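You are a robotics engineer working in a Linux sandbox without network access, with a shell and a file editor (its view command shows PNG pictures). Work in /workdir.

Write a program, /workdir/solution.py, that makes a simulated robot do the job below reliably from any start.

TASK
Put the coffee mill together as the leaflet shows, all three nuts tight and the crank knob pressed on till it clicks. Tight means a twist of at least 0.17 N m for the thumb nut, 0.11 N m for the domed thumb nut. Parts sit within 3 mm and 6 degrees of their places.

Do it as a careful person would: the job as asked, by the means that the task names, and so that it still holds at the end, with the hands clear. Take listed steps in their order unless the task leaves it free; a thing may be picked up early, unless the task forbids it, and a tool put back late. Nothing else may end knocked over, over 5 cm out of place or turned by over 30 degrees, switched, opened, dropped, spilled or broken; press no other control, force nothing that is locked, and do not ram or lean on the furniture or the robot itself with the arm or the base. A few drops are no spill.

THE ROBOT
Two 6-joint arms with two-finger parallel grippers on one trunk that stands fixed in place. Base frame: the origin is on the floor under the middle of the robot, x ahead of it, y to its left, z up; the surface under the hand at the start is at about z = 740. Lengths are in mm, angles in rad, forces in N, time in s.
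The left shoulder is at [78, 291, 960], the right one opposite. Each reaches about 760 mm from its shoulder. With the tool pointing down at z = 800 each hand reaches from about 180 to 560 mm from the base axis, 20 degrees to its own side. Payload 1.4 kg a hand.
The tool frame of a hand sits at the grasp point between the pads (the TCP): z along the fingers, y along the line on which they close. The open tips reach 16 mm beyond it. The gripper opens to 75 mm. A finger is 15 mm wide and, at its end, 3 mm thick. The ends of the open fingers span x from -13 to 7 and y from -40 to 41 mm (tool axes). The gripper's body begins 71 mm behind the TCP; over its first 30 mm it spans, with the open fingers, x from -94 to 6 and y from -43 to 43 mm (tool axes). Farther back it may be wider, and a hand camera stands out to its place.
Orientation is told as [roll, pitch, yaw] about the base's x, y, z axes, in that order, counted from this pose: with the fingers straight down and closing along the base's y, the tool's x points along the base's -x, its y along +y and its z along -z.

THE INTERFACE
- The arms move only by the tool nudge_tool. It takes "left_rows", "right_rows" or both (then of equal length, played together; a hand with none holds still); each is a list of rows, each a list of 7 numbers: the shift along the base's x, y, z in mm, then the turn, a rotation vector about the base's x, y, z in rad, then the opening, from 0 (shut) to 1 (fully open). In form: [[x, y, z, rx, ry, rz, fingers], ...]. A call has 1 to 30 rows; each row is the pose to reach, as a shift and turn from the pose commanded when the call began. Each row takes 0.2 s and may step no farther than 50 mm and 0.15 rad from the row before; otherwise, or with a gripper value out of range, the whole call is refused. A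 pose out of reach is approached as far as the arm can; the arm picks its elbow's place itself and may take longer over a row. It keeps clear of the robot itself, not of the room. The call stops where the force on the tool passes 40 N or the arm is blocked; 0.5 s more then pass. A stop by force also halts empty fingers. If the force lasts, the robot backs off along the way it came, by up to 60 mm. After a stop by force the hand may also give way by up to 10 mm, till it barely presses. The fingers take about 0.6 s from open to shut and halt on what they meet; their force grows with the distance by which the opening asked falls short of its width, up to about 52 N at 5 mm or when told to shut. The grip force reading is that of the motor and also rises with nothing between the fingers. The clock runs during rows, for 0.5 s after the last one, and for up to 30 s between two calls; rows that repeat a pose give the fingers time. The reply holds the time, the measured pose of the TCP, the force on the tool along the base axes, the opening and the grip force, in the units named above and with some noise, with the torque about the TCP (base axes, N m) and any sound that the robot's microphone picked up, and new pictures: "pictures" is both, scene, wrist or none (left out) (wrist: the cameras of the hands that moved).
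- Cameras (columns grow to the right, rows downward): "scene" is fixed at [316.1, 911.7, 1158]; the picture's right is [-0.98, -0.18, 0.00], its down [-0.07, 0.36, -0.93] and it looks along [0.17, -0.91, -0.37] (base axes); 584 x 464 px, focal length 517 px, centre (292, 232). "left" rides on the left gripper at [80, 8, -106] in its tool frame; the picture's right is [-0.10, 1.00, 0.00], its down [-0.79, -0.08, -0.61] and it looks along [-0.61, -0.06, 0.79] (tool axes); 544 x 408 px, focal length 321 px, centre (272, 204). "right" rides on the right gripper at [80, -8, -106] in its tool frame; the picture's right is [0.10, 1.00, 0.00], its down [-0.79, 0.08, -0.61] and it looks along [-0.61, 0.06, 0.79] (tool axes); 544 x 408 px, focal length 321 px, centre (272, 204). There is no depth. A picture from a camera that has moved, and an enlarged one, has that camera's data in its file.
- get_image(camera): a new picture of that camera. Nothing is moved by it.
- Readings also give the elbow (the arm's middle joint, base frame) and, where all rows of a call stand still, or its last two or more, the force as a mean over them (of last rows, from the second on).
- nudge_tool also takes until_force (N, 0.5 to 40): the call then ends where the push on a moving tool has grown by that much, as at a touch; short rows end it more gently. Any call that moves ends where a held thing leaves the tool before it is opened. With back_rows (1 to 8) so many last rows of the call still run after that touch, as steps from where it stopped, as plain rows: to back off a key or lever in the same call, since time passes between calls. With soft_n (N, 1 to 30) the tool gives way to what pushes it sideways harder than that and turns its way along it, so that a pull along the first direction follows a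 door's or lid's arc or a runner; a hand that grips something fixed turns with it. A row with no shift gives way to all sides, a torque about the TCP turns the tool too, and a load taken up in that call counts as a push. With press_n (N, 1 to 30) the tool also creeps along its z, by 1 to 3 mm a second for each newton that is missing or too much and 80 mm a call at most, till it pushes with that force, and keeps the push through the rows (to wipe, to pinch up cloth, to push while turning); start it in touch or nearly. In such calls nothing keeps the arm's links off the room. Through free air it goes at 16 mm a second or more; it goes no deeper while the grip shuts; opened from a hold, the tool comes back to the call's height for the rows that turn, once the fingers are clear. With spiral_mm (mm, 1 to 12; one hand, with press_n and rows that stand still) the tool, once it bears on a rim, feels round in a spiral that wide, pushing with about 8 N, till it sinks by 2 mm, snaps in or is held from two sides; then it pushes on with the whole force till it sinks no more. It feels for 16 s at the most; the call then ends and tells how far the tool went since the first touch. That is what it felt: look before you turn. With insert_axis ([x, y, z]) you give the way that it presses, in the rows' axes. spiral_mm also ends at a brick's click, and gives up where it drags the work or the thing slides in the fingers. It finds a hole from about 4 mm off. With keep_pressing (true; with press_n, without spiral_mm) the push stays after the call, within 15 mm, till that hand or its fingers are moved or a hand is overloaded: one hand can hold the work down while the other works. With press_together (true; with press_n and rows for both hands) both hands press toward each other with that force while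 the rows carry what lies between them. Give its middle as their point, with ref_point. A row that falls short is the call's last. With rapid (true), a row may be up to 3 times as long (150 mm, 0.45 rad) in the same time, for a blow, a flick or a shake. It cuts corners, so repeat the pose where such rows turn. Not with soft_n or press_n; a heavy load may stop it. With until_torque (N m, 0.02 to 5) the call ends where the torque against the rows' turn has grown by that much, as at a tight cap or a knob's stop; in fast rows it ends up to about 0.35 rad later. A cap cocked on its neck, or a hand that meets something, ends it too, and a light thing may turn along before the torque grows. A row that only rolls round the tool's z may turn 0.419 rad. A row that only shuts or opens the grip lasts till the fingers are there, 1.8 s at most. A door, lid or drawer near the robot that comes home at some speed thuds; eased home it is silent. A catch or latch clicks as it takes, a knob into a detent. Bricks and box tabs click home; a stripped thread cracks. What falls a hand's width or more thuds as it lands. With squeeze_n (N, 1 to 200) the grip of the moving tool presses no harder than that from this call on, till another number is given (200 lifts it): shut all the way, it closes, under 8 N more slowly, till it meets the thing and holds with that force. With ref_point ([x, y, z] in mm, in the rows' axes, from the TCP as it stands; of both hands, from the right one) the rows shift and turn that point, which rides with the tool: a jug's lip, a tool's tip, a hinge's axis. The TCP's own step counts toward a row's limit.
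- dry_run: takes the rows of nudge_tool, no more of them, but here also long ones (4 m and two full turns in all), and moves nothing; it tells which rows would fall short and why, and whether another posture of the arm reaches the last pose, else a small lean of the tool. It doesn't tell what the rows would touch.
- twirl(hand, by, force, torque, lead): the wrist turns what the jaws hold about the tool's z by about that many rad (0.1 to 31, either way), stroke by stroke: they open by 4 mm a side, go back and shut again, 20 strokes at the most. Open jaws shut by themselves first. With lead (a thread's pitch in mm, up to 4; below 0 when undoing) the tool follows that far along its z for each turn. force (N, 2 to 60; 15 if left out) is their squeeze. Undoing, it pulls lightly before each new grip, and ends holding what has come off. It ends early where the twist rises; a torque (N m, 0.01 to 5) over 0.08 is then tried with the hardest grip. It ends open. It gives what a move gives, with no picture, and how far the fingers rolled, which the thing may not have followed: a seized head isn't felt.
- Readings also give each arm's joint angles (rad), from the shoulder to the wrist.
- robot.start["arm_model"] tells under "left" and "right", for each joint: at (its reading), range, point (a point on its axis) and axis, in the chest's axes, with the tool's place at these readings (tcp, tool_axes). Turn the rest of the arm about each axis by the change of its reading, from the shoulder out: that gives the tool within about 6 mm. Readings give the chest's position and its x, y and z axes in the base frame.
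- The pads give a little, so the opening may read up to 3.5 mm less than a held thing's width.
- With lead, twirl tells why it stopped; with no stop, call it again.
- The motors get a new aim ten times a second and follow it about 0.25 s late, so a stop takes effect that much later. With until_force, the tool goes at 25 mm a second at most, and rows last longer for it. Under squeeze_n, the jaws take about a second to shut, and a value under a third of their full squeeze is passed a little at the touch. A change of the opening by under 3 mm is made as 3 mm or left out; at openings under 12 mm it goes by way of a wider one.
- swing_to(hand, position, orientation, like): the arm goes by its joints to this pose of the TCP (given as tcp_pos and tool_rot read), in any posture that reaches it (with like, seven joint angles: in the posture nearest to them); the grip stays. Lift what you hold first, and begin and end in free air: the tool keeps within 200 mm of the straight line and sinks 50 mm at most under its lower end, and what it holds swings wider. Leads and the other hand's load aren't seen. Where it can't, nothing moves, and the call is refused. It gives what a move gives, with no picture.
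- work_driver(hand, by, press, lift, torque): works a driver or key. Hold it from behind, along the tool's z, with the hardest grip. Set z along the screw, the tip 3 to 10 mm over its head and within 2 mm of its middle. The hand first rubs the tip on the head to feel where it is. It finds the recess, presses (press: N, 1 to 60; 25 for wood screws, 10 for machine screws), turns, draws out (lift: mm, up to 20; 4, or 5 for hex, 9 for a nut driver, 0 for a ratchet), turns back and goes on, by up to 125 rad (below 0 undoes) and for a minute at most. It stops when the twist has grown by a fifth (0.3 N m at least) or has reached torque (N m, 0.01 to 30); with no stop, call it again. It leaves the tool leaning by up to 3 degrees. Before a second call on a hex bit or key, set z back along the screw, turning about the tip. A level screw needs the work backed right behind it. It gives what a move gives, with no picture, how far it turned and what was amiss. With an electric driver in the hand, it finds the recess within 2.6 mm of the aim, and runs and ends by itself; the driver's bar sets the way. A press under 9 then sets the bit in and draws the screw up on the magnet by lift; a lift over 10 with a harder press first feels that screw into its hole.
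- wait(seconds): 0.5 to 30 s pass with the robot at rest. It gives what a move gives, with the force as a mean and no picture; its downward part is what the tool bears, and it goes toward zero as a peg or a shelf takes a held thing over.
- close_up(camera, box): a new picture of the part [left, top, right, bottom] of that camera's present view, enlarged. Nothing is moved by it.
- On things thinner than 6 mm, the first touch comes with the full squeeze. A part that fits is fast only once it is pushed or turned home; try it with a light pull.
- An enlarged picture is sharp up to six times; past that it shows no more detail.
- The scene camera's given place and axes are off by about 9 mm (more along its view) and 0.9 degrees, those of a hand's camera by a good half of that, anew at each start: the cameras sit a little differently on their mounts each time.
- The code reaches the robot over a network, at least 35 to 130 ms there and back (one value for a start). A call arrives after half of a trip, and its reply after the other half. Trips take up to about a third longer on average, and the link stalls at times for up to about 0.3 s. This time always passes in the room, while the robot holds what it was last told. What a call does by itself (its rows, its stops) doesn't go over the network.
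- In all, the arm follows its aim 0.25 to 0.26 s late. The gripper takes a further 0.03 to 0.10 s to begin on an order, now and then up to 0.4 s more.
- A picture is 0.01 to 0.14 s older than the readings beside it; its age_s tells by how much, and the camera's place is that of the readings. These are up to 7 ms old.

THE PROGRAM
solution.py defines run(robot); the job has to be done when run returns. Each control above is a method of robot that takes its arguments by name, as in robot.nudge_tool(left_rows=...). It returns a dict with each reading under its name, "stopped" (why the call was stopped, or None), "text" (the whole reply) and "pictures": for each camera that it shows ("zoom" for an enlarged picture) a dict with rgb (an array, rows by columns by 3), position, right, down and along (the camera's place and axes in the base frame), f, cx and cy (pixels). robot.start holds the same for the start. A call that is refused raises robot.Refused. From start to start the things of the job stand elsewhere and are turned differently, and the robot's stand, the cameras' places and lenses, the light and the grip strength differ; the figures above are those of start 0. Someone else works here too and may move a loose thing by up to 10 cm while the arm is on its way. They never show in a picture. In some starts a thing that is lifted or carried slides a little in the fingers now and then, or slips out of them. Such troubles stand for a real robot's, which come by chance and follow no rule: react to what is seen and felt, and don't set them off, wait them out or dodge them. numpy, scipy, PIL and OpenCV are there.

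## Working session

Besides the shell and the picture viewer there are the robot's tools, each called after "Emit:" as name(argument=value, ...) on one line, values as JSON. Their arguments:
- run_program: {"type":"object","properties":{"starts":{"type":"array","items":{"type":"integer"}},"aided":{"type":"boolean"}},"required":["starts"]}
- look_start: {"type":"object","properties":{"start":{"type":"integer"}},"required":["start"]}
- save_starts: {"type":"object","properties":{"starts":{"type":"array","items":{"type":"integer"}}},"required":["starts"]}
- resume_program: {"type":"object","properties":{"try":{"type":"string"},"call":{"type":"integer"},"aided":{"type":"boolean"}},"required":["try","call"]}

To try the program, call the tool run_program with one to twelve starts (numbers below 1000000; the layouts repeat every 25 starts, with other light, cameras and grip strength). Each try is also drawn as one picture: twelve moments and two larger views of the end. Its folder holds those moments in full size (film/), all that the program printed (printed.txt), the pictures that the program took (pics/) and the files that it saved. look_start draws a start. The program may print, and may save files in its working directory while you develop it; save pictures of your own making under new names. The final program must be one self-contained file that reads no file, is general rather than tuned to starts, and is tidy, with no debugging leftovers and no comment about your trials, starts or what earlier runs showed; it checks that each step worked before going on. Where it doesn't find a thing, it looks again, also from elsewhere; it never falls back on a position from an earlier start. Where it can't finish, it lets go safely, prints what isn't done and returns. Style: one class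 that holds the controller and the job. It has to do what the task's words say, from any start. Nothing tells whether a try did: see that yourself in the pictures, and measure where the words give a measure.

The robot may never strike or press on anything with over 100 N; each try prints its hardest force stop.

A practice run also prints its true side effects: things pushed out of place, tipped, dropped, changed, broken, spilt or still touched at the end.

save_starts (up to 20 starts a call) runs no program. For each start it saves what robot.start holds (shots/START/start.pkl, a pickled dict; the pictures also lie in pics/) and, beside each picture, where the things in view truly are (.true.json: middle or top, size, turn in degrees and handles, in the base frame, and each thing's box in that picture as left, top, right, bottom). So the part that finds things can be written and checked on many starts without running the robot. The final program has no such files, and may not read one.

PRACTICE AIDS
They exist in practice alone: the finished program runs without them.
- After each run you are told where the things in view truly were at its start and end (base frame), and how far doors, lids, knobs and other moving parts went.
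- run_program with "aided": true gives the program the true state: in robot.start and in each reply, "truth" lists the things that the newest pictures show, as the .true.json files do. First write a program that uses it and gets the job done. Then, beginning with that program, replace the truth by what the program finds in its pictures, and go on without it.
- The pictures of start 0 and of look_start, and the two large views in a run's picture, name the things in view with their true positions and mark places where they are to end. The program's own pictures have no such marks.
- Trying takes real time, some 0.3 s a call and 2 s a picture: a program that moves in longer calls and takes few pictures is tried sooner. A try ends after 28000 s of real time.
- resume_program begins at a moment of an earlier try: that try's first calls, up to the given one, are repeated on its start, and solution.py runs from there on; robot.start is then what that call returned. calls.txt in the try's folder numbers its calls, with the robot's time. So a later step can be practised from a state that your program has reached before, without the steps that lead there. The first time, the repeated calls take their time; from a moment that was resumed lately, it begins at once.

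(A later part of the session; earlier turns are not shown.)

```bash
cd /workdir; cat src/d_core.py src/e_plan.py
```

```text
# ---------------------------------------------------------------- the controller and the job

class Setback(Exception):
    """A step did not work out."""


class MillBuilder:
    def __init__(self, robot):
        self.robot = robot
        self.arms = [self.make_arm(side, sign) for side, sign in (('left', 1), ('right', -1))]
        self.things = {}
        self.bench = None
        self.back = math.inf
        self.sites = {}
        self.disturbed = False
        self.setbacks = 0
        self.dice = np.random.default_rng(0)
        self.take_readings(robot.start)
        for arm in self.arms:
            arm.aim = arm.readings.copy()
            arm.asked = arm.opening

    def make_arm(self, side, sign):
        along = np.array([-0.6092, -0.06 * sign, 0.7908])
        right = np.array([-0.098 * sign, 0.9952, 0])
        axes = Rotation.from_matrix(np.c_[right, np.cross(along, right), along]).as_matrix()
        foot = np.add(self.robot.start['arm_model'][side]['point'][0], self.robot.start['chest position'])
        return Record(side=side, sign=sign, foot=shift(foot[0], foot[1], self.robot.start['chest position'][2]),
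                      mount=placed((80, 8 * sign, -106), axes), calibration=CALIBRATION_MEAN.copy(),
                      push=np.zeros(6), doubt=np.full(6, 0.002 ** 2), fingers=None,
                      weight=0.0, sag=np.zeros(6), held=None, grasp=None, grip=None, origin=None, retreat=None)

    # ------------------------------------------------------------ talking to the robot

    def call(self, control, **arguments):
        try:
            reply = getattr(self.robot, control)(**arguments)
        except self.robot.Refused as refusal:
            raise Setback(f'{control} was refused: {refusal}') from None
        self.take_readings(reply)
        return reply

    def take_readings(self, reply):
        for arm in self.arms:
            if f'{arm.side}_tcp_pos' in reply:
                rotation = Rotation.from_euler('xyz', reply[f'{arm.side}_tool_rot']).as_matrix()
                tool = placed(reply[f'{arm.side}_tcp_pos'], rotation) @ pointing()
                arm.readings = joint_angles(arm.foot, tool)[0]
                arm.opening = reply[f'{arm.side}_opening']
                arm.twist = reply[f'{arm.side}_wrist_torque'][2]

    def angles(self, arm):
        return link_angles(arm, arm.readings, arm.push)

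    def hand(self, arm, angles=None):
        """The hand's true pose, as far as the calibration knows it."""
        return joint_frames(true_foot(arm), self.angles(arm) if angles is None else angles)[-1]

    def solve(self, arm, pose):
        return joint_angles(true_foot(arm), pose)

    def other(self, arm):
        return self.arms[arm is self.arms[0]]

    # ------------------------------------------------------------ moving

    def drive(self, arm, path, opening=None, touching=False, rest=1, **options):
        """Lead the links through a list of joint angles, allowing for friction and backlash."""
        opening = arm.asked if opening is None else opening
        last, aim, aims = self.angles(arm), arm.aim, []
        origin, push, way = arm.readings.copy(), arm.push.copy(), np.zeros(6)
        expected, pace = arm.readings, 0.0
        for target in path:
            moving = np.abs(target - last) > 2e-4
            back = moving & (np.sign(target - last) == -way)
            origin[back], push[back] = expected[back], way[back]
            way = np.where(moving, np.sign(target - last), way)
            pace = max(0.6 * pace, np.abs(target - last).max())
            last = np.where(moving, target, last)
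            expected = np.where(moving, target - arm.calibration[5:11] + way * PLAY, expected)
            goal = np.where(moving, expected + joint_leads(target, way), aim)
            step = twist_between(joint_frames(arm.foot, aim)[-1], joint_frames(arm.foot, goal)[-1])
            count = 1 + int(max(length(step[:3]) / 46, length(step[3:]) / 0.14) / (3 if options.get('rapid') else 1))
            aims += [aim + (goal - aim) * (i + 1) / count for i in range(count)]
            aim = goal
        aims += aims[-1:] * rest
        for first in range(0, len(aims), 30):
            reply = self.send(arm, aims[first:first + 30], opening, **options)
        moved = arm.readings - origin
        arm.push = np.clip(push + moved / np.maximum(PLAY, 1e-4), -1, 1)
        arm.doubt = arm.doubt + 0.0005 ** 2 + (0.004 * min(1, np.abs(moved[1:5]).max())) ** 2
        if not touching:
            gain = (np.abs(moved) > 0.006) * arm.doubt / (arm.doubt + (0.003 + 0.1 * pace) ** 2)
            arm.aim, arm.doubt = arm.aim + gain * (arm.readings - expected), arm.doubt * (1 - gain)
        return reply

    def sag(self, arm, aim):
        """How far the weight that the hand bears bends each joint."""
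        frames = joint_frames(arm.foot, aim)
        middle = carry(frames[-1] @ arm.grasp, arm.held.shape.middle) if arm.held else np.zeros(3)
        return arm.weight * joint_effects(frames, middle)[2] / STIFFNESS

    def send(self, arm, aims, opening, **options):
        start = joint_frames(arm.foot, arm.aim + arm.sag)[-1]
        rows = [twist_between(start, joint_frames(arm.foot, aim + self.sag(arm, aim))[-1]).tolist()
                + [float(min(opening / 75, 1))] for aim in aims]
        reply = self.call('nudge_tool', **{f'{arm.side}_rows': rows}, **options)
        arm.aim, arm.sag, arm.asked = aims[-1], self.sag(arm, aims[-1]), opening
        if reply['stopped'] or 'out of reach' in reply['text'] or 'would meet' in reply['text']:
            arm.aim, arm.doubt = arm.readings - arm.sag, arm.doubt + 0.015 ** 2
            raise Setback(reply['stopped'] or f'the {arm.side} arm fell short')
        return reply

    def bear(self, arm, weight):
        """Take up or give up a weight; the aim is less sure after that."""
        change, arm.weight = abs(weight - arm.weight), weight
        arm.doubt = arm.doubt + (0.002 + 0.001 * change) ** 2
        self.send(arm, [arm.aim] * (3 if change > 2 else 1), arm.asked)

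    def line(self, arm, start, end, pace):
        """Joint angles along the straight way between two poses of the hand, or None if out of reach."""
        twist = twist_between(start, end)
        count = 1 + int(max(length(twist[:3]) / pace, length(twist[3:]) / 0.1))
        solved = [self.solve(arm, displaced(start, twist * (i + 1) / count)) for i in range(count)]
        return [angles for angles, _ in solved] if min(room for _, room in solved) > -0.01 else None

    def go(self, arm, goal, pace, **options):
        """Move the hand straight to the goal, by `pace` mm a row."""
        path = self.line(arm, self.hand(arm), goal, pace)
        if path is None:
            raise Setback(f'the {arm.side} hand cannot reach its goal')
        return self.drive(arm, path, **options)

    def follow(self, arm, poses, **options):
        solved = [self.solve(arm, pose) for pose in poses]
        if min(room for _, room in solved) < -0.01:
            raise Setback(f'the {arm.side} hand cannot reach its goal')
        return self.drive(arm, [angles for angles, _ in solved], **options)

    def grip(self, arm, opening, **options):
        return self.send(arm, [arm.aim], opening, **options)

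    # ------------------------------------------------------------ what is known of the things

    def add(self, name, pose):
        kind = name.split()[-1]
        self.things[name] = Record(name=name, kind=kind, shape=SHAPES[kind], pose=pose, host=None, seat=None,
                                   lost=False, done=False, turned=0.0, decoys=[])
        return self.things[name]

    def put(self, thing, pose, host=None):
        """Note where a thing is, and on what; whatever rides on it goes along."""
        thing.pose, thing.host = pose, host
        thing.seat = inverse(host.pose) @ pose if host else None
        for rider in self.things.values():
            if rider.host is thing:
                self.put(rider, pose @ rider.seat, thing)

    def lose(self, thing):
        thing.lost = self.disturbed = True
        thing.decoys.append(thing.pose[:2, 3].copy())
        self.put(thing, thing.pose)

    def doubts(self, thing, pose):
        """How often a thing has been missed at this place."""
        return sum(length(pose[:2, 3] - decoy) < 12 for decoy in thing.decoys)

    def parts(self):
        return [self.things[name] for name in FITTINGS]

    def family(self, thing):
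        """The thing and all that rides on it."""
        return [thing] + [member for rider in self.things.values() if rider.host is thing
                          for member in self.family(rider)]

    def body(self, thing):
        return [(member.shape, inverse(thing.pose) @ member.pose) for member in self.family(thing)]

    def scenery(self, *left_out):
        """The (shape, pose) of everything but the families of the given things."""
        for arm in self.arms:
            if arm.held:
                self.put(arm.held, self.hand(arm) @ arm.grasp)
        names = {member.name for thing in left_out for member in self.family(thing)}
        return [(thing.shape, thing.pose) for thing in self.things.values() if thing.name not in names]

    def loose(self):
        """The things that stand on the table by themselves."""
        return [thing for thing in self.things.values()
                if thing.host is None and not any(arm.held is thing for arm in self.arms)]

    # ------------------------------------------------------------ keeping clear

    def cloud(self, *left_out):
        """Points on all things but the given ones."""
        return np.concatenate([np.zeros((1, 3))] + [carry(pose, shape.skin) for shape, pose in self.scenery(*left_out)])

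    def partner_cloud(self, arm):
        partner = self.other(arm)
        return carry(self.hand(partner), np.concatenate([
            np.linspace(a, b, 5) for hull in hand_hulls(round(partner.opening))
            for a, b in itertools.combinations(hull.corners, 2)]))

    def leaflet_distance(self, points):
        """The leaflet leans back from just behind the farthest part."""
        return ((self.back - points[:, 0]) * math.cos(25 * DEG) + (points[:, 2] - TABLE) * math.sin(25 * DEG)).min()

    def clearance(self, arm, pose, opening, cloud):
        """How far the hand stays from the cloud, the table and the leaflet; -1 where the arm cannot go."""
        angles, room = self.solve(arm, pose)
        if room < 0.04:
            return -1.0
        hulls = hand_hulls(round(opening))
        corners = np.concatenate([hull.corners for hull in hulls[:-1]])
        read = joint_frames(arm.foot, angles - arm.calibration[5:11])[-1]
        if body_distance(carry(read, corners)) < 22 or body_distance(carry(read, arm.mount[None, :3, 3])) < 30:
            return -1.0
        bulk = carry(pose, np.r_[corners[corners[:, 2] < -30], hulls[-1].corners])
        near = cloud[(np.abs(cloud - carry(pose, (-20, 0, -90))) < 190).all(1)]
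        return min(hull_distance(hulls, carry(inverse(pose), near)), bulk[:, 2].min() - TABLE,
                   self.leaflet_distance(bulk))

    def load_clearance(self, arm, pose, tree):
        """How far the held thing stays from the points of the tree and from the rest; -1 if it leans too far."""
        if arm.held is None:
            return 60.0
        pose = pose @ arm.grasp
        if arm.held.kind == 'case' and lean_of(pose) > 12 * DEG:
            return -1.0
        skin = np.concatenate([carry(pose @ place, shape.skin[::3]) for shape, place in self.body(arm.held)])
        return min(tree.query(skin, distance_upper_bound=60)[0].min(), skin[:, 2].min() - TABLE,
                   body_distance(skin), self.leaflet_distance(skin), 60)

    def routes(self, arm, start, goal):
        """Ways between two sets of joint angles, the lowest first: up, across and down."""
        def lifted(angles, height):
            pose = self.hand(arm, angles)
            for rise in np.arange(height, 0, -10):
                path = self.line(arm, pose, raised(pose, rise), 15)
                if path and self.solve(arm, raised(pose, rise))[1] > 0.05:
                    return [angles] + path
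            return [angles]

        def between(a, b):
            return list(np.linspace(a, b, 2 + int(np.abs(b - a).max() / 0.04)))[1:]

        heights = (0, 40, 80, 130, 190)
        ups, downs = {h: lifted(start, h) for h in heights}, {h: lifted(goal, h)[::-1] for h in heights}
        options = [(up + down + 900 * swing, up, down, swing) for up in heights for down in heights
                   for swing in (0, 0.12, 0.25, 0.4)]
        for _, up, down, swing in sorted(options):
            first, last = ups[up], downs[down]
            a, b = first[-1] - swing * np.eye(6)[1], last[0] - swing * np.eye(6)[1]
            yield first + between(first[-1], a) + between(a, b) + between(b, last[0]) + last[1:]
            straight = None if swing else self.line(arm, self.hand(arm, a), self.hand(arm, b), 15)
            if straight:
                yield first + straight + last[1:]

    def travel(self, arm, goal, opening=None, **options):
        """Move the hand, with what it holds, to the goal by a way that keeps clear of everything."""
        opening = arm.asked if opening is None else opening
        width = arm.opening if arm.held else opening
        cloud = np.r_[self.cloud(*[arm.held] if arm.held else []), self.partner_cloud(arm)]
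        tree = cKDTree(cloud)
        start, (end, _) = self.angles(arm), self.solve(arm, goal)
        known = {}

        def free(angles):
            key = angles.round(3).tobytes()
            if key not in known:
                pose = self.hand(arm, angles)
                known[key] = pose[:3, 3], min(self.clearance(arm, pose, width, cloud),
                                              self.load_clearance(arm, pose, tree))
            return known[key]

        def safe(angles, margin):
            position, room = free(angles)
            return room >= min(margin, *[max(min(gap, 0), gap - 2) + 0.2 * max(0.0, length(position - place) - 30)
                                         for place, gap in (free(start), free(end))])

        for margin in (22, 12, 6) if free(end)[1] >= 0 else ():
            for path in self.routes(arm, start, end):
                if all(safe(angles, margin) for angles in path[::4] + path):
                    return self.drive(arm, self.thinned(arm, path), opening, **options)
        raise Setback(f'no clear way for the {arm.side} hand')

    def thinned(self, arm, path):
        """As few of the path's steps as keep the hand's pace moderate."""
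        kept, last = [], self.hand(arm, path[0])
        for angles in path[1:-1]:
            pose = self.hand(arm, angles)
            step = twist_between(last, pose)
            if length(step[:3]) > 22 or length(step[3:]) > 0.075:
                kept.append(angles)
                last = pose
        last = kept[-1] if kept else path[0]
        return kept + [last + (path[-1] - last) * share for share in (0.55, 0.85, 1)]

    def park(self, arm):
        place = shift(240, 430 * arm.sign, 985) @ pointing(0.5 * arm.sign, 0.1)
        if length(self.hand(arm)[:3, 3] - place[:3, 3]) > 40:
            self.travel(arm, place)
```

```bash
cd /workdir; cat src/f_find.py
```

```text
    # ------------------------------------------------------------ looking

    def look(self, arm, picture=None):
        """A view from the hand's camera: of the given picture, or of a new one."""
        picture = picture or self.call('get_image', camera=arm.side)['pictures'][arm.side]
        axes = Rotation.from_matrix(np.array([picture[k] for k in ('right', 'down', 'along')]).T).as_matrix()
        arm.readings = joint_angles(arm.foot, placed(picture['position'], axes) @ inverse(arm.mount))[0]
        view = make_view(picture, self.hand(arm) @ camera_mount(arm), self.hand(arm), arm.opening)
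        view.arm, view.readings, view.push, view.slop = arm, arm.readings.copy(), arm.push.copy(), np.zeros(6)
        return view

    def look_at(self, arm, thing, margin):
        """A view enlarged to what should show of a thing, with a margin (mm); None if little should show."""
        lens = make_view(self.robot.start['pictures'][arm.side], self.hand(arm) @ camera_mount(arm),
                         self.hand(arm), arm.opening)
        others = self.scenery(thing)
        edge = outline(lens, self.body(thing), thing.pose, others, spacing=2)
        if len(edge.pixels) < 10:
            return None
        low, high = edge.pixels.min(0) - margin * edge.scale, edge.pixels.max(0) + margin * edge.scale
        half = lens.size / 2 * np.clip(((high - low) / lens.size).max(), 0.2, 1)
        middle = np.clip((low + high) / 2, half, lens.size - half)
        window = [int(v) for v in (*(middle - half), *(middle + half))]
        return self.look(arm, self.call('close_up', camera=arm.side, box=window)['pictures']['zoom'])

    def match(self, view, thing, radius, spread, widths=(3, 1.5, 0.8)):
        """Fit a thing with its riders to the view, within `radius` mm of where it is thought to be."""
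        others = self.scenery(thing)
        body = self.body(thing)
        return refine(view, body, seek(view, body, thing.pose, radius, others), spread, others, widths, thing.pose)

    def sight(self, arm, thing, radius=10, spread=None):
        """The pose at which a close look shows a thing, or None."""
        view = self.look_at(arm, thing, radius + 2)
        if view is None:
            return None
        if arm.held and arm.held.kind == 'hopper':
            spread = HIDDEN_CASE
        fit = self.match(view, thing, radius, spread or DOUBTS.get(thing.kind, (6, 6, 1.5, 0.01, 0.01, 0.05)))
        return fit.pose if fit.support > 0.5 else None

    def locate(self, arm, thing, radius=10, recheck=False):
        """Correct a thing's place by a close look, and with recheck its turn too; it is lost if it is not there."""
        pose = self.sight(arm, thing, radius)
        if pose is None:
            self.lose(thing)
            raise Setback(f'the {thing.name} is not where it was')
        self.put(thing, pose, thing.host)
        if recheck:
            view = self.look_at(arm, thing, 5)
            fits = [refine(view, self.body(thing), option, (2, 2, 1, 0.005, 0.005, 0.02), self.scenery(thing), (2, 0.8))
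                    for option in look_alikes(thing.kind, pose)[:2]]
            if fits[1].support > fits[0].support + 0.01:
                self.put(thing, fits[1].pose)

    def sight_held(self, arm):
        """See how the thing lies between the fingers, in which it may have slid or tipped."""
        thing = arm.held
        view = self.look_at(arm, thing, 9)
        if view is not None:
            spread = 4, 4, 2.5, 0.07, 0.07, 0.06 if LOOKS.get(thing.kind, (0, 1))[1] else 1e-3
            fits = [self.match(view, thing, 6, spread)]
            for axis, angle in itertools.product((0, 1), (-0.07, 0.07)):
                tipped = view.tool @ turn(axis, angle) @ arm.grasp
                fits.append(refine(view, self.body(thing), tipped, spread, self.scenery(thing), prior=thing.pose))
                fits[-1].support -= 0.025
            fit = max(fits, key=lambda fit: fit.support)
            if fit.support > 0.45:
                arm.grasp = inverse(view.tool) @ fit.pose
                return
        raise Setback(f'the {thing.name} does not show in the hand as it should')

    def review(self, arm):
        """Check that the things in the hand camera's view are still where they were."""
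        view = self.look(arm)
        for thing in self.loose():
            if not thing.lost and not self.doubts(thing, thing.pose):
                fit = self.match(view, thing, 6, (5, 5, 3, 0.02, 0.02, 0.05), (3, 2))
                if fit.count >= 25 and fit.support < 0.35:
                    self.lose(thing)
        if self.disturbed:
            raise Setback('something has been moved')

    # ------------------------------------------------------------ taking stock

    def tour(self, arm, offset=0.0):
        """Views of the table from a round of places."""
        self.park(self.other(arm))
        views = []
        for bearing, radius, yaw, pitch, opening in VIEWPOINTS[arm.side]:
            place = standing(*arm.foot[:2, 3], 990, (bearing + offset) * DEG) @ shift(radius)
            try:
                self.travel(arm, place @ pointing(yaw * DEG, pitch * DEG), opening, rest=2)
            except Setback:
                continue
            views.append(self.look(arm))
        return views

    def survey(self):
        """Calibrate the arms and find all things."""
        views = [self.look(arm, self.robot.start['pictures'][arm.side]) for arm in self.arms]
        for arm in self.arms:
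            views += self.tour(arm)
        self.take_stock(views)
        outlines = np.concatenate([carry(thing.pose, thing.shape.outline) for thing in self.loose() if not thing.lost])
        self.bench, self.back = ConvexHull(outlines[:, :2]).equations, outlines[:, 0].max() + 10
        self.disturbed = any(thing.lost for thing in self.loose())

    def search(self):
        """Look over the table, from other places each time, till the lost things show again."""
        views, offset = [], self.dice.uniform(-15, 15)
        lost = [thing for thing in self.loose() if thing.lost]
        for arm in sorted(self.arms, key=lambda arm: -arm.sign * sum(thing.pose[1, 3] for thing in lost)):
            if any(thing.lost for thing in lost):
                views += self.tour(arm, offset)
                for thing in lost:
                    if thing.lost:
                        self.find(thing, views)
        self.disturbed = False

    def take_stock(self, views):
        for arm in self.arms:
            arm.fingers = fit_mount([view for view in views if view.arm is arm and view.opening > 15], arm.mount)
            arm.calibration[11:] = arm.fingers.twist
        self.calibrate(views, [])
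        self.calibrate(views, [sighting for kind in ('lid', 'hopper', 'ring', 'wheel', 'drawer')
                               for sighting in self.landmark(kind, views)])
        for names, radius in ((('lid', 'hopper', 'case', 'drawer', 'ring', 'wheel'), 15),
                              (('rack', 'block', 'knob', 'first nut', 'second nut', 'bush', 'crank', 'dome'), 5)):
            for name in names:
                thing = self.add(name, shift(z=-1e3))
                if name == 'block':
                    for rider, seat in ON_THE_BLOCK.items():
                        self.put(self.add(rider, thing.pose), thing.pose @ seat, thing)
                self.find(thing, views)
            fits = [(view, thing, self.match(view, thing, radius, (8, 8, 4, 0.02, 0.02, 0.05), (4, 2.5, 1.5)))
                    for view in views for thing in self.loose() if not thing.lost and thing.kind != 'rack']
            self.calibrate(views, [found for found in fits if found[2].support > 0.7 and found[2].count > 20])
            for thing in self.loose():
                self.put(thing, thing.pose)

    def landmark(self, kind, views):
        """Sightings of one thing in single views, which need no calibration."""
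        fits = []
        for view in views:
            score, pose = vote([view], kind, count=1)[0]
            fit = refine(view, alone(SHAPES[kind]), pose, (15, 15, 15, 0.05, 0.05, 0.08), widths=(5, 3, 2))
            if score > 0.45 and fit.support > 0.72:
                fits.append((view, fit))
        groups = [[(view, fit) for view, fit in fits if length((fit.pose - centre.pose)[:2, 3]) < 75]
                  for _, centre in fits]
        group = max(groups, key=lambda group: sum(fit.support for _, fit in group), default=[])
        mark = Record(kind='lid' if kind == 'hopper' else kind)
        for _, fit in group:
            mark.pose = standing(*fit.pose[:2, 3], TABLE, yaw_of(fit.pose))
        return [(view, mark, fit) for view, fit in group]

    def find(self, thing, views):
        """Put a thing where the views show it best; it counts as lost while that is in doubt."""
        others = self.scenery(thing, *[other for other in self.things.values() if other.lost])
        body = self.body(thing)
        places = [(score - 0.1 * self.doubts(thing, pose), pose) for score, pose in vote(views, thing.kind, others)]
        rated = []
        for score, pose in places:
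            for option in look_alikes(thing.kind, pose) if score > max(rival for rival, _ in places) - 0.15 else ():
                fits = [refine(view, body, option, (3, 3, 1.5, 0.01, 0.01, 0.04), others, (4,)) for view in views]
                support = sum(fit.support * fit.count for fit in fits) / (10 + sum(fit.count for fit in fits))
                label = 0.3 * label_seen(views, option, others) if thing.kind == 'case' else 0
                rated.append((score + support + label, option))
        score, pose = max(rated, key=lambda option: option[0])
        self.put(thing, pose)
        thing.lost = score < LOOKS[thing.kind][2]
        return rated

    def calibrate(self, views, sightings):
        """Adjust the arms' calibrations and the things' places until the (view, thing, fit) sightings agree."""
        things = list(dict.fromkeys(thing for _, thing, _ in sightings))
        columns, size = {}, 0
        for group, count in ((self.arms, 17), (things, 3), (views, 6)):
            for item in group:
                columns[item], size = np.arange(size, size + count), size + count
        measured = []
        for view, thing, fit in sightings:
            axes = both_axes(view.camera[:3, :3])
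            measured.append((view, thing, inverse(view.camera) @ fit.pose,
                             loosened(axes.T @ fit.information @ axes, (0.25, 0.25, 0.8, 0.003, 0.003, 0.002))))

        def frames_of(view):
            return joint_frames(true_foot(view.arm), link_angles(view.arm, view.readings, view.push) + view.slop)

        def hold(index, stiffness, miss):
            normal[np.ix_(index, index)] += stiffness
            pull[index] -= stiffness @ miss

        for tolerance in (1e5, 3000, 300, 30, 12, 12):
            normal, pull = np.eye(size) * 1e-6, np.zeros(size)
            for arm in self.arms:
                hold(columns[arm], np.diag(CALIBRATION_SPREAD ** -2), arm.calibration - CALIBRATION_MEAN)
                hold(columns[arm][11:], arm.fingers.information, arm.calibration[11:] - arm.fingers.twist)
            for view in views:
                hold(columns[view], np.eye(6) / 0.0017 ** 2, view.slop)
            for view, thing, relative, information in measured:
                frames = frames_of(view)
                camera = frames[-1] @ camera_mount(view.arm)
                seen, axes = camera @ relative, both_axes(camera[:3, :3])
                is_round = not LOOKS[thing.kind][1]
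                miss = twist_between(standing(*thing.pose[:3, 3], yaw_of(seen)) if is_round else thing.pose, seen)
                joints = joint_effects(frames, seen[:3, 3])
                effects = np.c_[rigid_effects(frames[0][:3, 3], np.eye(3), seen[:3, 3])[:, :5], joints,
                                rigid_effects(camera[:3, 3], frames[-1][:3, :3], seen[:3, 3]),
                                -np.eye(6)[:, [0, 1, 5]] * (1, 1, not is_round), joints]
                weight = axes @ information @ axes.T
                weight /= 1 + miss @ weight @ miss / tolerance
                index = np.r_[columns[view.arm], columns[thing], columns[view]]
                normal[np.ix_(index, index)] += effects.T @ weight @ effects
                pull[index] -= effects.T @ weight @ miss
            step = np.linalg.solve(normal, pull)
            for arm in self.arms:
                arm.calibration = arm.calibration + step[columns[arm]]
            for view in views:
                view.slop = view.slop + step[columns[view]]
            for thing in things:
                x, y, yaw = step[columns[thing]]
                thing.pose = displaced(thing.pose, np.array([x, y, 0, 0, 0, yaw]))
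        for view in views:
            view.tool = frames_of(view)[-1]
            view.camera = view.tool @ camera_mount(view.arm)
```

```bash
cd /workdir; cat src/g_carry.py
```

```text
    # ------------------------------------------------------------ choosing grasps and places

    def ease(self, arm, pose, opening, cloud):
        """How well a pose of the hand suits the arm and keeps off the cloud; -inf if it will not do."""
        angles, room = self.solve(arm, pose)
        blind = behind_platform(np.r_[pose[:2, 3], TABLE], carry(pose, arm.mount[:3, 3])) and pose[2, 3] < 850
        gap = self.clearance(arm, pose, opening, cloud) if room > 0.07 and not blind else -1
        return min(gap, 12) + 20 * min(room, 0.3) - abs(angles[5]) if gap >= 4 else -math.inf

    def judge(self, thing, cloud):
        """A function that rates each arm with each grasp for a list of the thing's poses, on top of earlier ratings."""
        grasps, known = GRIPS[thing.kind].grasps, {}

        def worst(arm, grasp, poses):
            least = math.inf
            for pose in poses:
                hand = pose @ grasp.pose
                key = arm.side, (hand.round(2) + 0.0).tobytes()
                if key not in known:
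                    known[key] = self.ease(arm, hand, grasp.opening, cloud)
                least = min(least, known[key])
                if least == -math.inf:
                    break
            return least - grasp.handicap / 2

        def rate(poses, earlier=0.0):
            ratings = np.zeros((2, len(grasps))) + earlier
            for side, index in zip(*np.nonzero(ratings > -math.inf)):
                ratings[side, index] += worst(self.arms[side], grasps[index], poses)
            return ratings

        return rate

    def choose(self, scores):
        """The index of the best score, or None; after setbacks, good scores take turns."""
        scores = np.asarray(scores)
        scores = scores + self.dice.normal(size=scores.shape) * min(self.setbacks, 2)
        return np.unravel_index(scores.argmax(), scores.shape) if scores.max() > -math.inf else None

    def foreseen(self, name, site):
        """Points on all that will be about when a part is due, if the case stands at the site by then."""
        earlier = [self.things[other] for other in list(FITTINGS)[:list(FITTINGS).index(name)]]
        return np.concatenate([self.cloud(self.things[name], *earlier)]
                              + [carry(site @ FITTINGS[other.name].seat, other.shape.skin) for other in earlier])

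    def prospects(self, thing, site):
        """The ratings for taking a part when it is due, and those for then fitting it in each of its turns."""
        judge = self.judge(thing, self.foreseen(thing.name, site))
        taking = judge(lift_from(upright(thing.pose)))
        return taking, np.array([judge(way, taking) for way in ways_in(thing.name, site)])

    def site_for(self, thing):
        """Where the case will stand when the part is due."""
        return self.sites.get('dock' if thing.name == 'drawer' else 'site', upright(self.things['case'].pose))

    def free_places(self, thing):
        """For each of the free spots out of the case's way, the handiest first, a thing's poses there."""
        shape, tree = thing.shape, cKDTree(self.cloud(thing)[:, :2])
        turns = np.array([turn(2, yaw) @ shift(*-shape.middle[:2]) for yaw in FITTINGS['case'].turns])
        spots = level_grid(WHOLE_TABLE, TABLE, 12).reshape(-1, 3)
        inner = min((shape.high - shape.low)[:2]) / 2
        spots = spots[(self.on_bench(spots) > 0.5 * inner) & (tree.query(spots[:, :2])[0] > inner + 12)]
        rims = spots[:, None, None] + [carry(pose, shape.outline) for pose in turns]
        gaps = np.where((self.on_bench(rims) > -10) & (rims[..., 0] > 182), tree.query(rims[..., :2])[0], 0)
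        for name, zone in (('dock', DOCK_ZONE[:1] if thing.name == 'drawer' else DOCK_ZONE), ('site', SITE_ZONE)):
            if name in self.sites and not (name == 'site' and thing.name == 'drawer'):
                gaps[in_zone(zone, self.sites[name], rims, 4)] = 0
        gaps = gaps.min(2)
        reach = np.linalg.norm((spots - self.arms[0].foot[:3, 3])[:, :2], axis=1)
        costs = (np.maximum(reach - 400, 0) + 0.3 * np.linalg.norm(spots - thing.pose[:3, 3], axis=1)
                 - 4 * np.minimum(gaps.max(1), 45))
        kept = []
        for index in np.argsort(costs):
            if gaps[index].max() > 14 and all(length(spots[index] - spot) > 30 for spot in kept):
                kept.append(spots[index])
                yield shift(*spots[index]) @ turns[gaps[index] > 14]

    def on_bench(self, points):
        """How far inside the stretch of table that the parts were found on the points lie."""
        return -(points[..., :2] @ self.bench[:, :2].T + self.bench[:, 2]).max(-1)

    def easiest(self, arm, ways, opening, cloud):
        """The index of the best of several ways, each a list of hand poses; early ones are preferred."""
        index = self.choose([min(self.ease(arm, pose, opening, cloud) for pose in way) - 0.25 * rank
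                             for rank, way in enumerate(ways)])
        return index and index[0]

    # ------------------------------------------------------------ carrying

    def holding(self, arm, pose):
        """The hand's pose that puts the held thing at this one."""
        return pose @ inverse(arm.grasp)

    def withdraw(self, arm):
        """Leave a tight place by the way that was noted on going in."""
        if arm.retreat is not None:
            retreat, arm.retreat = arm.retreat, None
            self.go(arm, retreat, 8)

    def grips(self, arm, width):
        return max(1.5, width - 6) < arm.opening < width + 4

    def pick(self, arm, thing, grasp):
        self.park(self.other(arm))
        planned = upright(thing.pose)
        self.travel(arm, raised(planned @ grasp.pose, 45), grasp.opening)
        self.review(arm)
        self.locate(arm, thing, recheck=thing.kind in ('hopper', 'crank') and thing.host is None)
        pose = upright(thing.pose)
        if abs(wrapped(yaw_of(pose) - yaw_of(planned))) > 0.3:
            raise Setback(f'the {thing.name} lies the other way round')
        goal = raised(pose @ grasp.pose, 0 if thing.host else max(0.0, 0.5 - GRIPS[thing.kind].tip))
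        arm.retreat = raised(goal, 45)
        self.go(arm, raised(goal, 20), 8)
        self.go(arm, goal, 4)
        self.grip(arm, 0, squeeze_n=200)
        if not self.grips(arm, grasp.width):
            self.grip(arm, grasp.opening)
            raise Setback(f'the fingers missed the {thing.name}')
        arm.held, arm.grip, arm.origin = thing, grasp, (pose, thing.host)
        arm.grasp = inverse(self.hand(arm)) @ pose
        arm.retreat = shift(max(0.0, 180 - carry(pose, thing.shape.outline)[:, 0].min())) @ arm.retreat
        self.bear(arm, sum(WEIGHTS.get(member.kind, 0.1) for member in self.family(thing)))
        self.withdraw(arm)
        self.sight_held(arm)

    def let_go(self, arm, pose, host=None, lift=45):
        """Open the fingers on a thing that now stands at this pose, and lift the hand off it."""
        self.bear(arm, 0.0)
        thing, arm.held, arm.retreat = arm.held, None, raised(self.hand(arm), lift)
        self.put(thing, pose, host)
        self.grip(arm, arm.grip.opening)
        self.withdraw(arm)

    def set_down(self, arm, pose, host=None):
        thing = arm.held
        self.travel(arm, self.holding(arm, raised(pose, 40)))
        self.sight_held(arm)
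        arm.retreat = self.hand(arm)
        self.go(arm, self.holding(arm, raised(pose, 8)), 8)
        self.go(arm, self.holding(arm, raised(pose, -4 if thing.kind == 'case' else -2)), 3, touching=True)
        self.let_go(arm, pose, host)
        self.locate(arm, thing)

    def relay(self, thing):
        """Stand a part on a free spot from which it can be fitted with a steep hand."""
        rule, site = GRIPS[thing.kind], self.site_for(thing)
        now, later = self.judge(thing, self.cloud(thing)), self.judge(thing, self.foreseen(thing.name, site))
        taking = now(lift_from(upright(thing.pose)))
        onward = np.max([later(way, np.where(rule.good, 0, -math.inf)) for way in ways_in(thing.name, site)], 0)
        options = []
        for tried, poses in enumerate(self.free_places(thing)):
            if len(options) == 4 or options and tried > 10:
                break
            if any(scores.max() > -math.inf and length((poses[0] - arm.foot)[:2, 3]) < 620
                   for arm, scores in zip(self.arms, taking)):
                seconds = [later(lift_from(pose), onward).max() for pose in poses]
                scores = np.array([now(lift_from(pose), taking + second) for pose, second in zip(poses, seconds)])
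                index = self.choose(scores)
                if index:
                    options.append((scores[index] - 1.5 * len(options), poses[index[0]], *index[1:]))
        if not options:
            raise Setback(f'there is no free spot for the {thing.name}')
        _, pose, side, grasp = max(options, key=lambda option: option[0])
        self.pick(self.arms[side], thing, rule.grasps[grasp])
        self.set_down(self.arms[side], pose)

    def fetch(self, thing):
        """Pick a part up so that it can be fitted; returns the arm and the part's turn on its seat."""
        rule = GRIPS[thing.kind]
        for relayed in (False, True):
            scores = self.prospects(thing, upright(self.things['case'].pose))[1]
            if relayed or thing.host or self.setbacks % 2 or scores[..., rule.good].max() > -math.inf:
                index = self.choose(scores)
                if index:
                    self.pick(self.arms[index[1]], thing, rule.grasps[index[2]])
                    return self.arms[index[1]], FITTINGS[thing.name].turns[index[0]]
            if relayed or thing.host:
                raise Setback(f'neither hand can take the {thing.name} to its seat')
            self.relay(thing)

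    # ------------------------------------------------------------ standing the case where both hands can work

    def in_the_way(self, pose, zone):
        return [thing for thing in self.loose() if thing.name != 'case'
                and in_zone(zone, pose, carry(thing.pose, thing.shape.outline)).any()]

    def movable(self):
        """The names of the loose parts that a hand can take as things are."""
        return {thing.name for thing in self.loose() if thing.kind in GRIPS
                and self.judge(thing, self.cloud(thing))(lift_from(upright(thing.pose))).max() > -math.inf}

    def rank_places(self, places, zone, movable, cleared=()):
        """Of the (cost, pose) places, those that the case could get, by their cost with the clearing added."""
        ranked = []
        for cost, pose in places:
            if pose is self.things['case'].pose or self.on_bench(carry(pose, SHAPES['case'].outline)).min() > -15:
                things = self.in_the_way(pose, zone)
                if zone is DOCK_ZONE:
                    things = [thing for thing in things
                              if thing.name != 'drawer' or thing in self.in_the_way(pose, zone[:1])]
                if all(thing.name in movable for thing in things):
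                    cost += sum(0.7 + (thing.shape.reach / 45) ** 2 for thing in things if thing.name not in cleared)
                    ranked.append((cost + 0.3 * self.setbacks * self.dice.random(), pose))
        return [upright(pose) for _, pose in sorted(ranked, key=lambda place: place[0])]

    def case_move(self, start, goal, zone):
        """The ratings for carrying the case between two poses, once the zone at the goal is cleared."""
        case = self.things['case']
        if self.same_place(start, goal):
            return np.zeros(1)
        judge = self.judge(case, self.cloud(case, *self.in_the_way(goal, zone)))
        return judge([raised(start, 60), raised(start, 5), raised(goal, 60), raised(goal, 5)])

    def same_place(self, a, b):
        return length((a - b)[:2, 3]) < 6 and abs(wrapped(yaw_of(a) - yaw_of(b))) < 3 * DEG

    def site_flaws(self, site, movable, enough):
        """How many steps could not be done with the case at the site; the count stops once it is enough."""
        case, seat = self.things['case'], FITTINGS['drawer'].seat
        cloud = np.r_[self.cloud(*self.parts()), carry(site, case.shape.skin)]
        end = crank_end(site @ FITTINGS['crank'].seat @ turn(1, 6 * DEG))
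        flaws = 2 * sum(self.easiest(self.arms[1], [[end @ pose, end @ pose @ shift(z=-50)] for pose in poses],
                                     opening, cloud) is None for poses, opening in ((CRANK_CAGES, 50), (KNOB_PINCHES, 70)))
        flaws += 0.5 * (self.push_for(site @ seat, np.eye(4), cloud) is None)
        if flaws < enough and self.things['drawer'].host:
            flaws += 9 * (self.case_move(upright(case.pose), site, SITE_ZONE).max() == -math.inf)
        for thing in self.parts():
            if flaws < enough and thing.name not in movable | {'case', 'drawer'} and not thing.lost:
                taking, giving = self.prospects(thing, site)
                flaws += (giving if thing.host else taking).max() == -math.inf
        return flaws

    def choose_site(self, movable):
        """A pose for the case at which the left hand reaches the spindle's top and the right hand the crank."""
        case = self.things['case']

        def strain(pose):
            left, right = (length((pose - arm.foot)[:2, 3]) for arm in self.arms)
            return max((left - 335) / 42, (right - 520) / 60, abs(wrapped(yaw_of(pose) + 110 * DEG)) / 0.55, 0)

        poses = [standing(x, y, TABLE, yaw * DEG) for x in range(320, 441, 12) for y in range(50, 221, 12)
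                 for yaw in range(-134, -85, 8)]
        places = [(strain(pose) ** 2 + (pose is not case.pose), pose) for pose in poses + [case.pose]
                  if strain(pose) < 1]
        tried, best, least = [], None, 9
        for site in self.rank_places(places, SITE_ZONE, movable):
            if least and len(tried) < 25 and all(
                    length(twist_between(site, other) * (1, 1, 1, 0, 0, 120)) > 25 for other in tried):
                tried.append(site)
                flaws = self.site_flaws(site, movable, least)
                if flaws < least:
                    best, least = site, flaws
        if best is None:
            raise Setback('there is no place for the case that both hands reach')
        return best

    def choose_dock(self, site, movable):
        """A pose for the case, on its way to the site, at which the drawer can be put in."""
        case, drawer = self.things['case'], self.things['drawer']
        places = [(0, case.pose), (0.2, site)] + [
            (1.2 + length((x, y)) / 200, standing(*near[:2, 3] + (x, y), TABLE, yaw * DEG))
            for near in (case.pose, site) for x in range(-60, 61, 20) for y in range(-60, 61, 20)
            for yaw in range(0, 360, 15)]
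        cleared = {thing.name for thing in self.in_the_way(site, SITE_ZONE)} - {'drawer'}
        for dock in self.rank_places(places, DOCK_ZONE, movable, cleared):
            cloud = np.r_[self.cloud(case, drawer, *self.in_the_way(dock, DOCK_ZONE)), carry(dock, case.shape.skin)]
            giving = self.judge(drawer, cloud)(ways_in('drawer', dock)[0], np.where(GRIPS['drawer'].good, 0, -math.inf))
            if (giving.max() > -math.inf and self.push_for(dock @ FITTINGS['drawer'].seat, DRAWER_END, cloud)
                    and self.case_move(upright(case.pose), dock, DOCK_ZONE).max() > -math.inf
                    and self.case_move(dock, site, SITE_ZONE).max() > -math.inf):
                return dock
        raise Setback('there is no place for the case with room for the drawer')

    def stand_case(self, goal, zone, things):
        """Put the given things out of the way, and the case at the goal."""
        case = self.things['case']
        for thing in things:
            self.relay(thing)
        if not self.same_place(case.pose, goal):
            index = self.choose(self.case_move(upright(case.pose), goal, zone))
            if index is None:
                raise Setback('neither hand can carry the case')
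            self.pick(self.arms[index[0]], case, GRIPS['case'].grasps[index[1]])
            self.set_down(self.arms[index[0]], goal)

    def dock_case(self):
        movable = self.movable()
        site = self.choose_site(movable)
        dock = self.choose_dock(site, movable)
        self.sites = {'site': site, 'dock': dock}
        under = self.in_the_way(dock, DOCK_ZONE[:1])
        self.stand_case(dock, DOCK_ZONE, [thing for thing in self.in_the_way(dock, DOCK_ZONE)
                                          if thing.name != 'drawer' or thing in under])

    def settle_case(self):
        """Stand the case at its site, having moved the parts that would be under it or hard to get at."""
        movable = self.movable()
        site = self.choose_site(movable)
        self.sites = {'site': site}
        near = self.in_the_way(site, SITE_ZONE)
        self.stand_case(site, SITE_ZONE, [
            thing for thing in self.loose() if thing in near or thing.name in movable - {'case'}
            and self.judge(thing, self.foreseen(thing.name, site))(lift_from(upright(thing.pose))).max() == -math.inf])
        self.sites = {}
```

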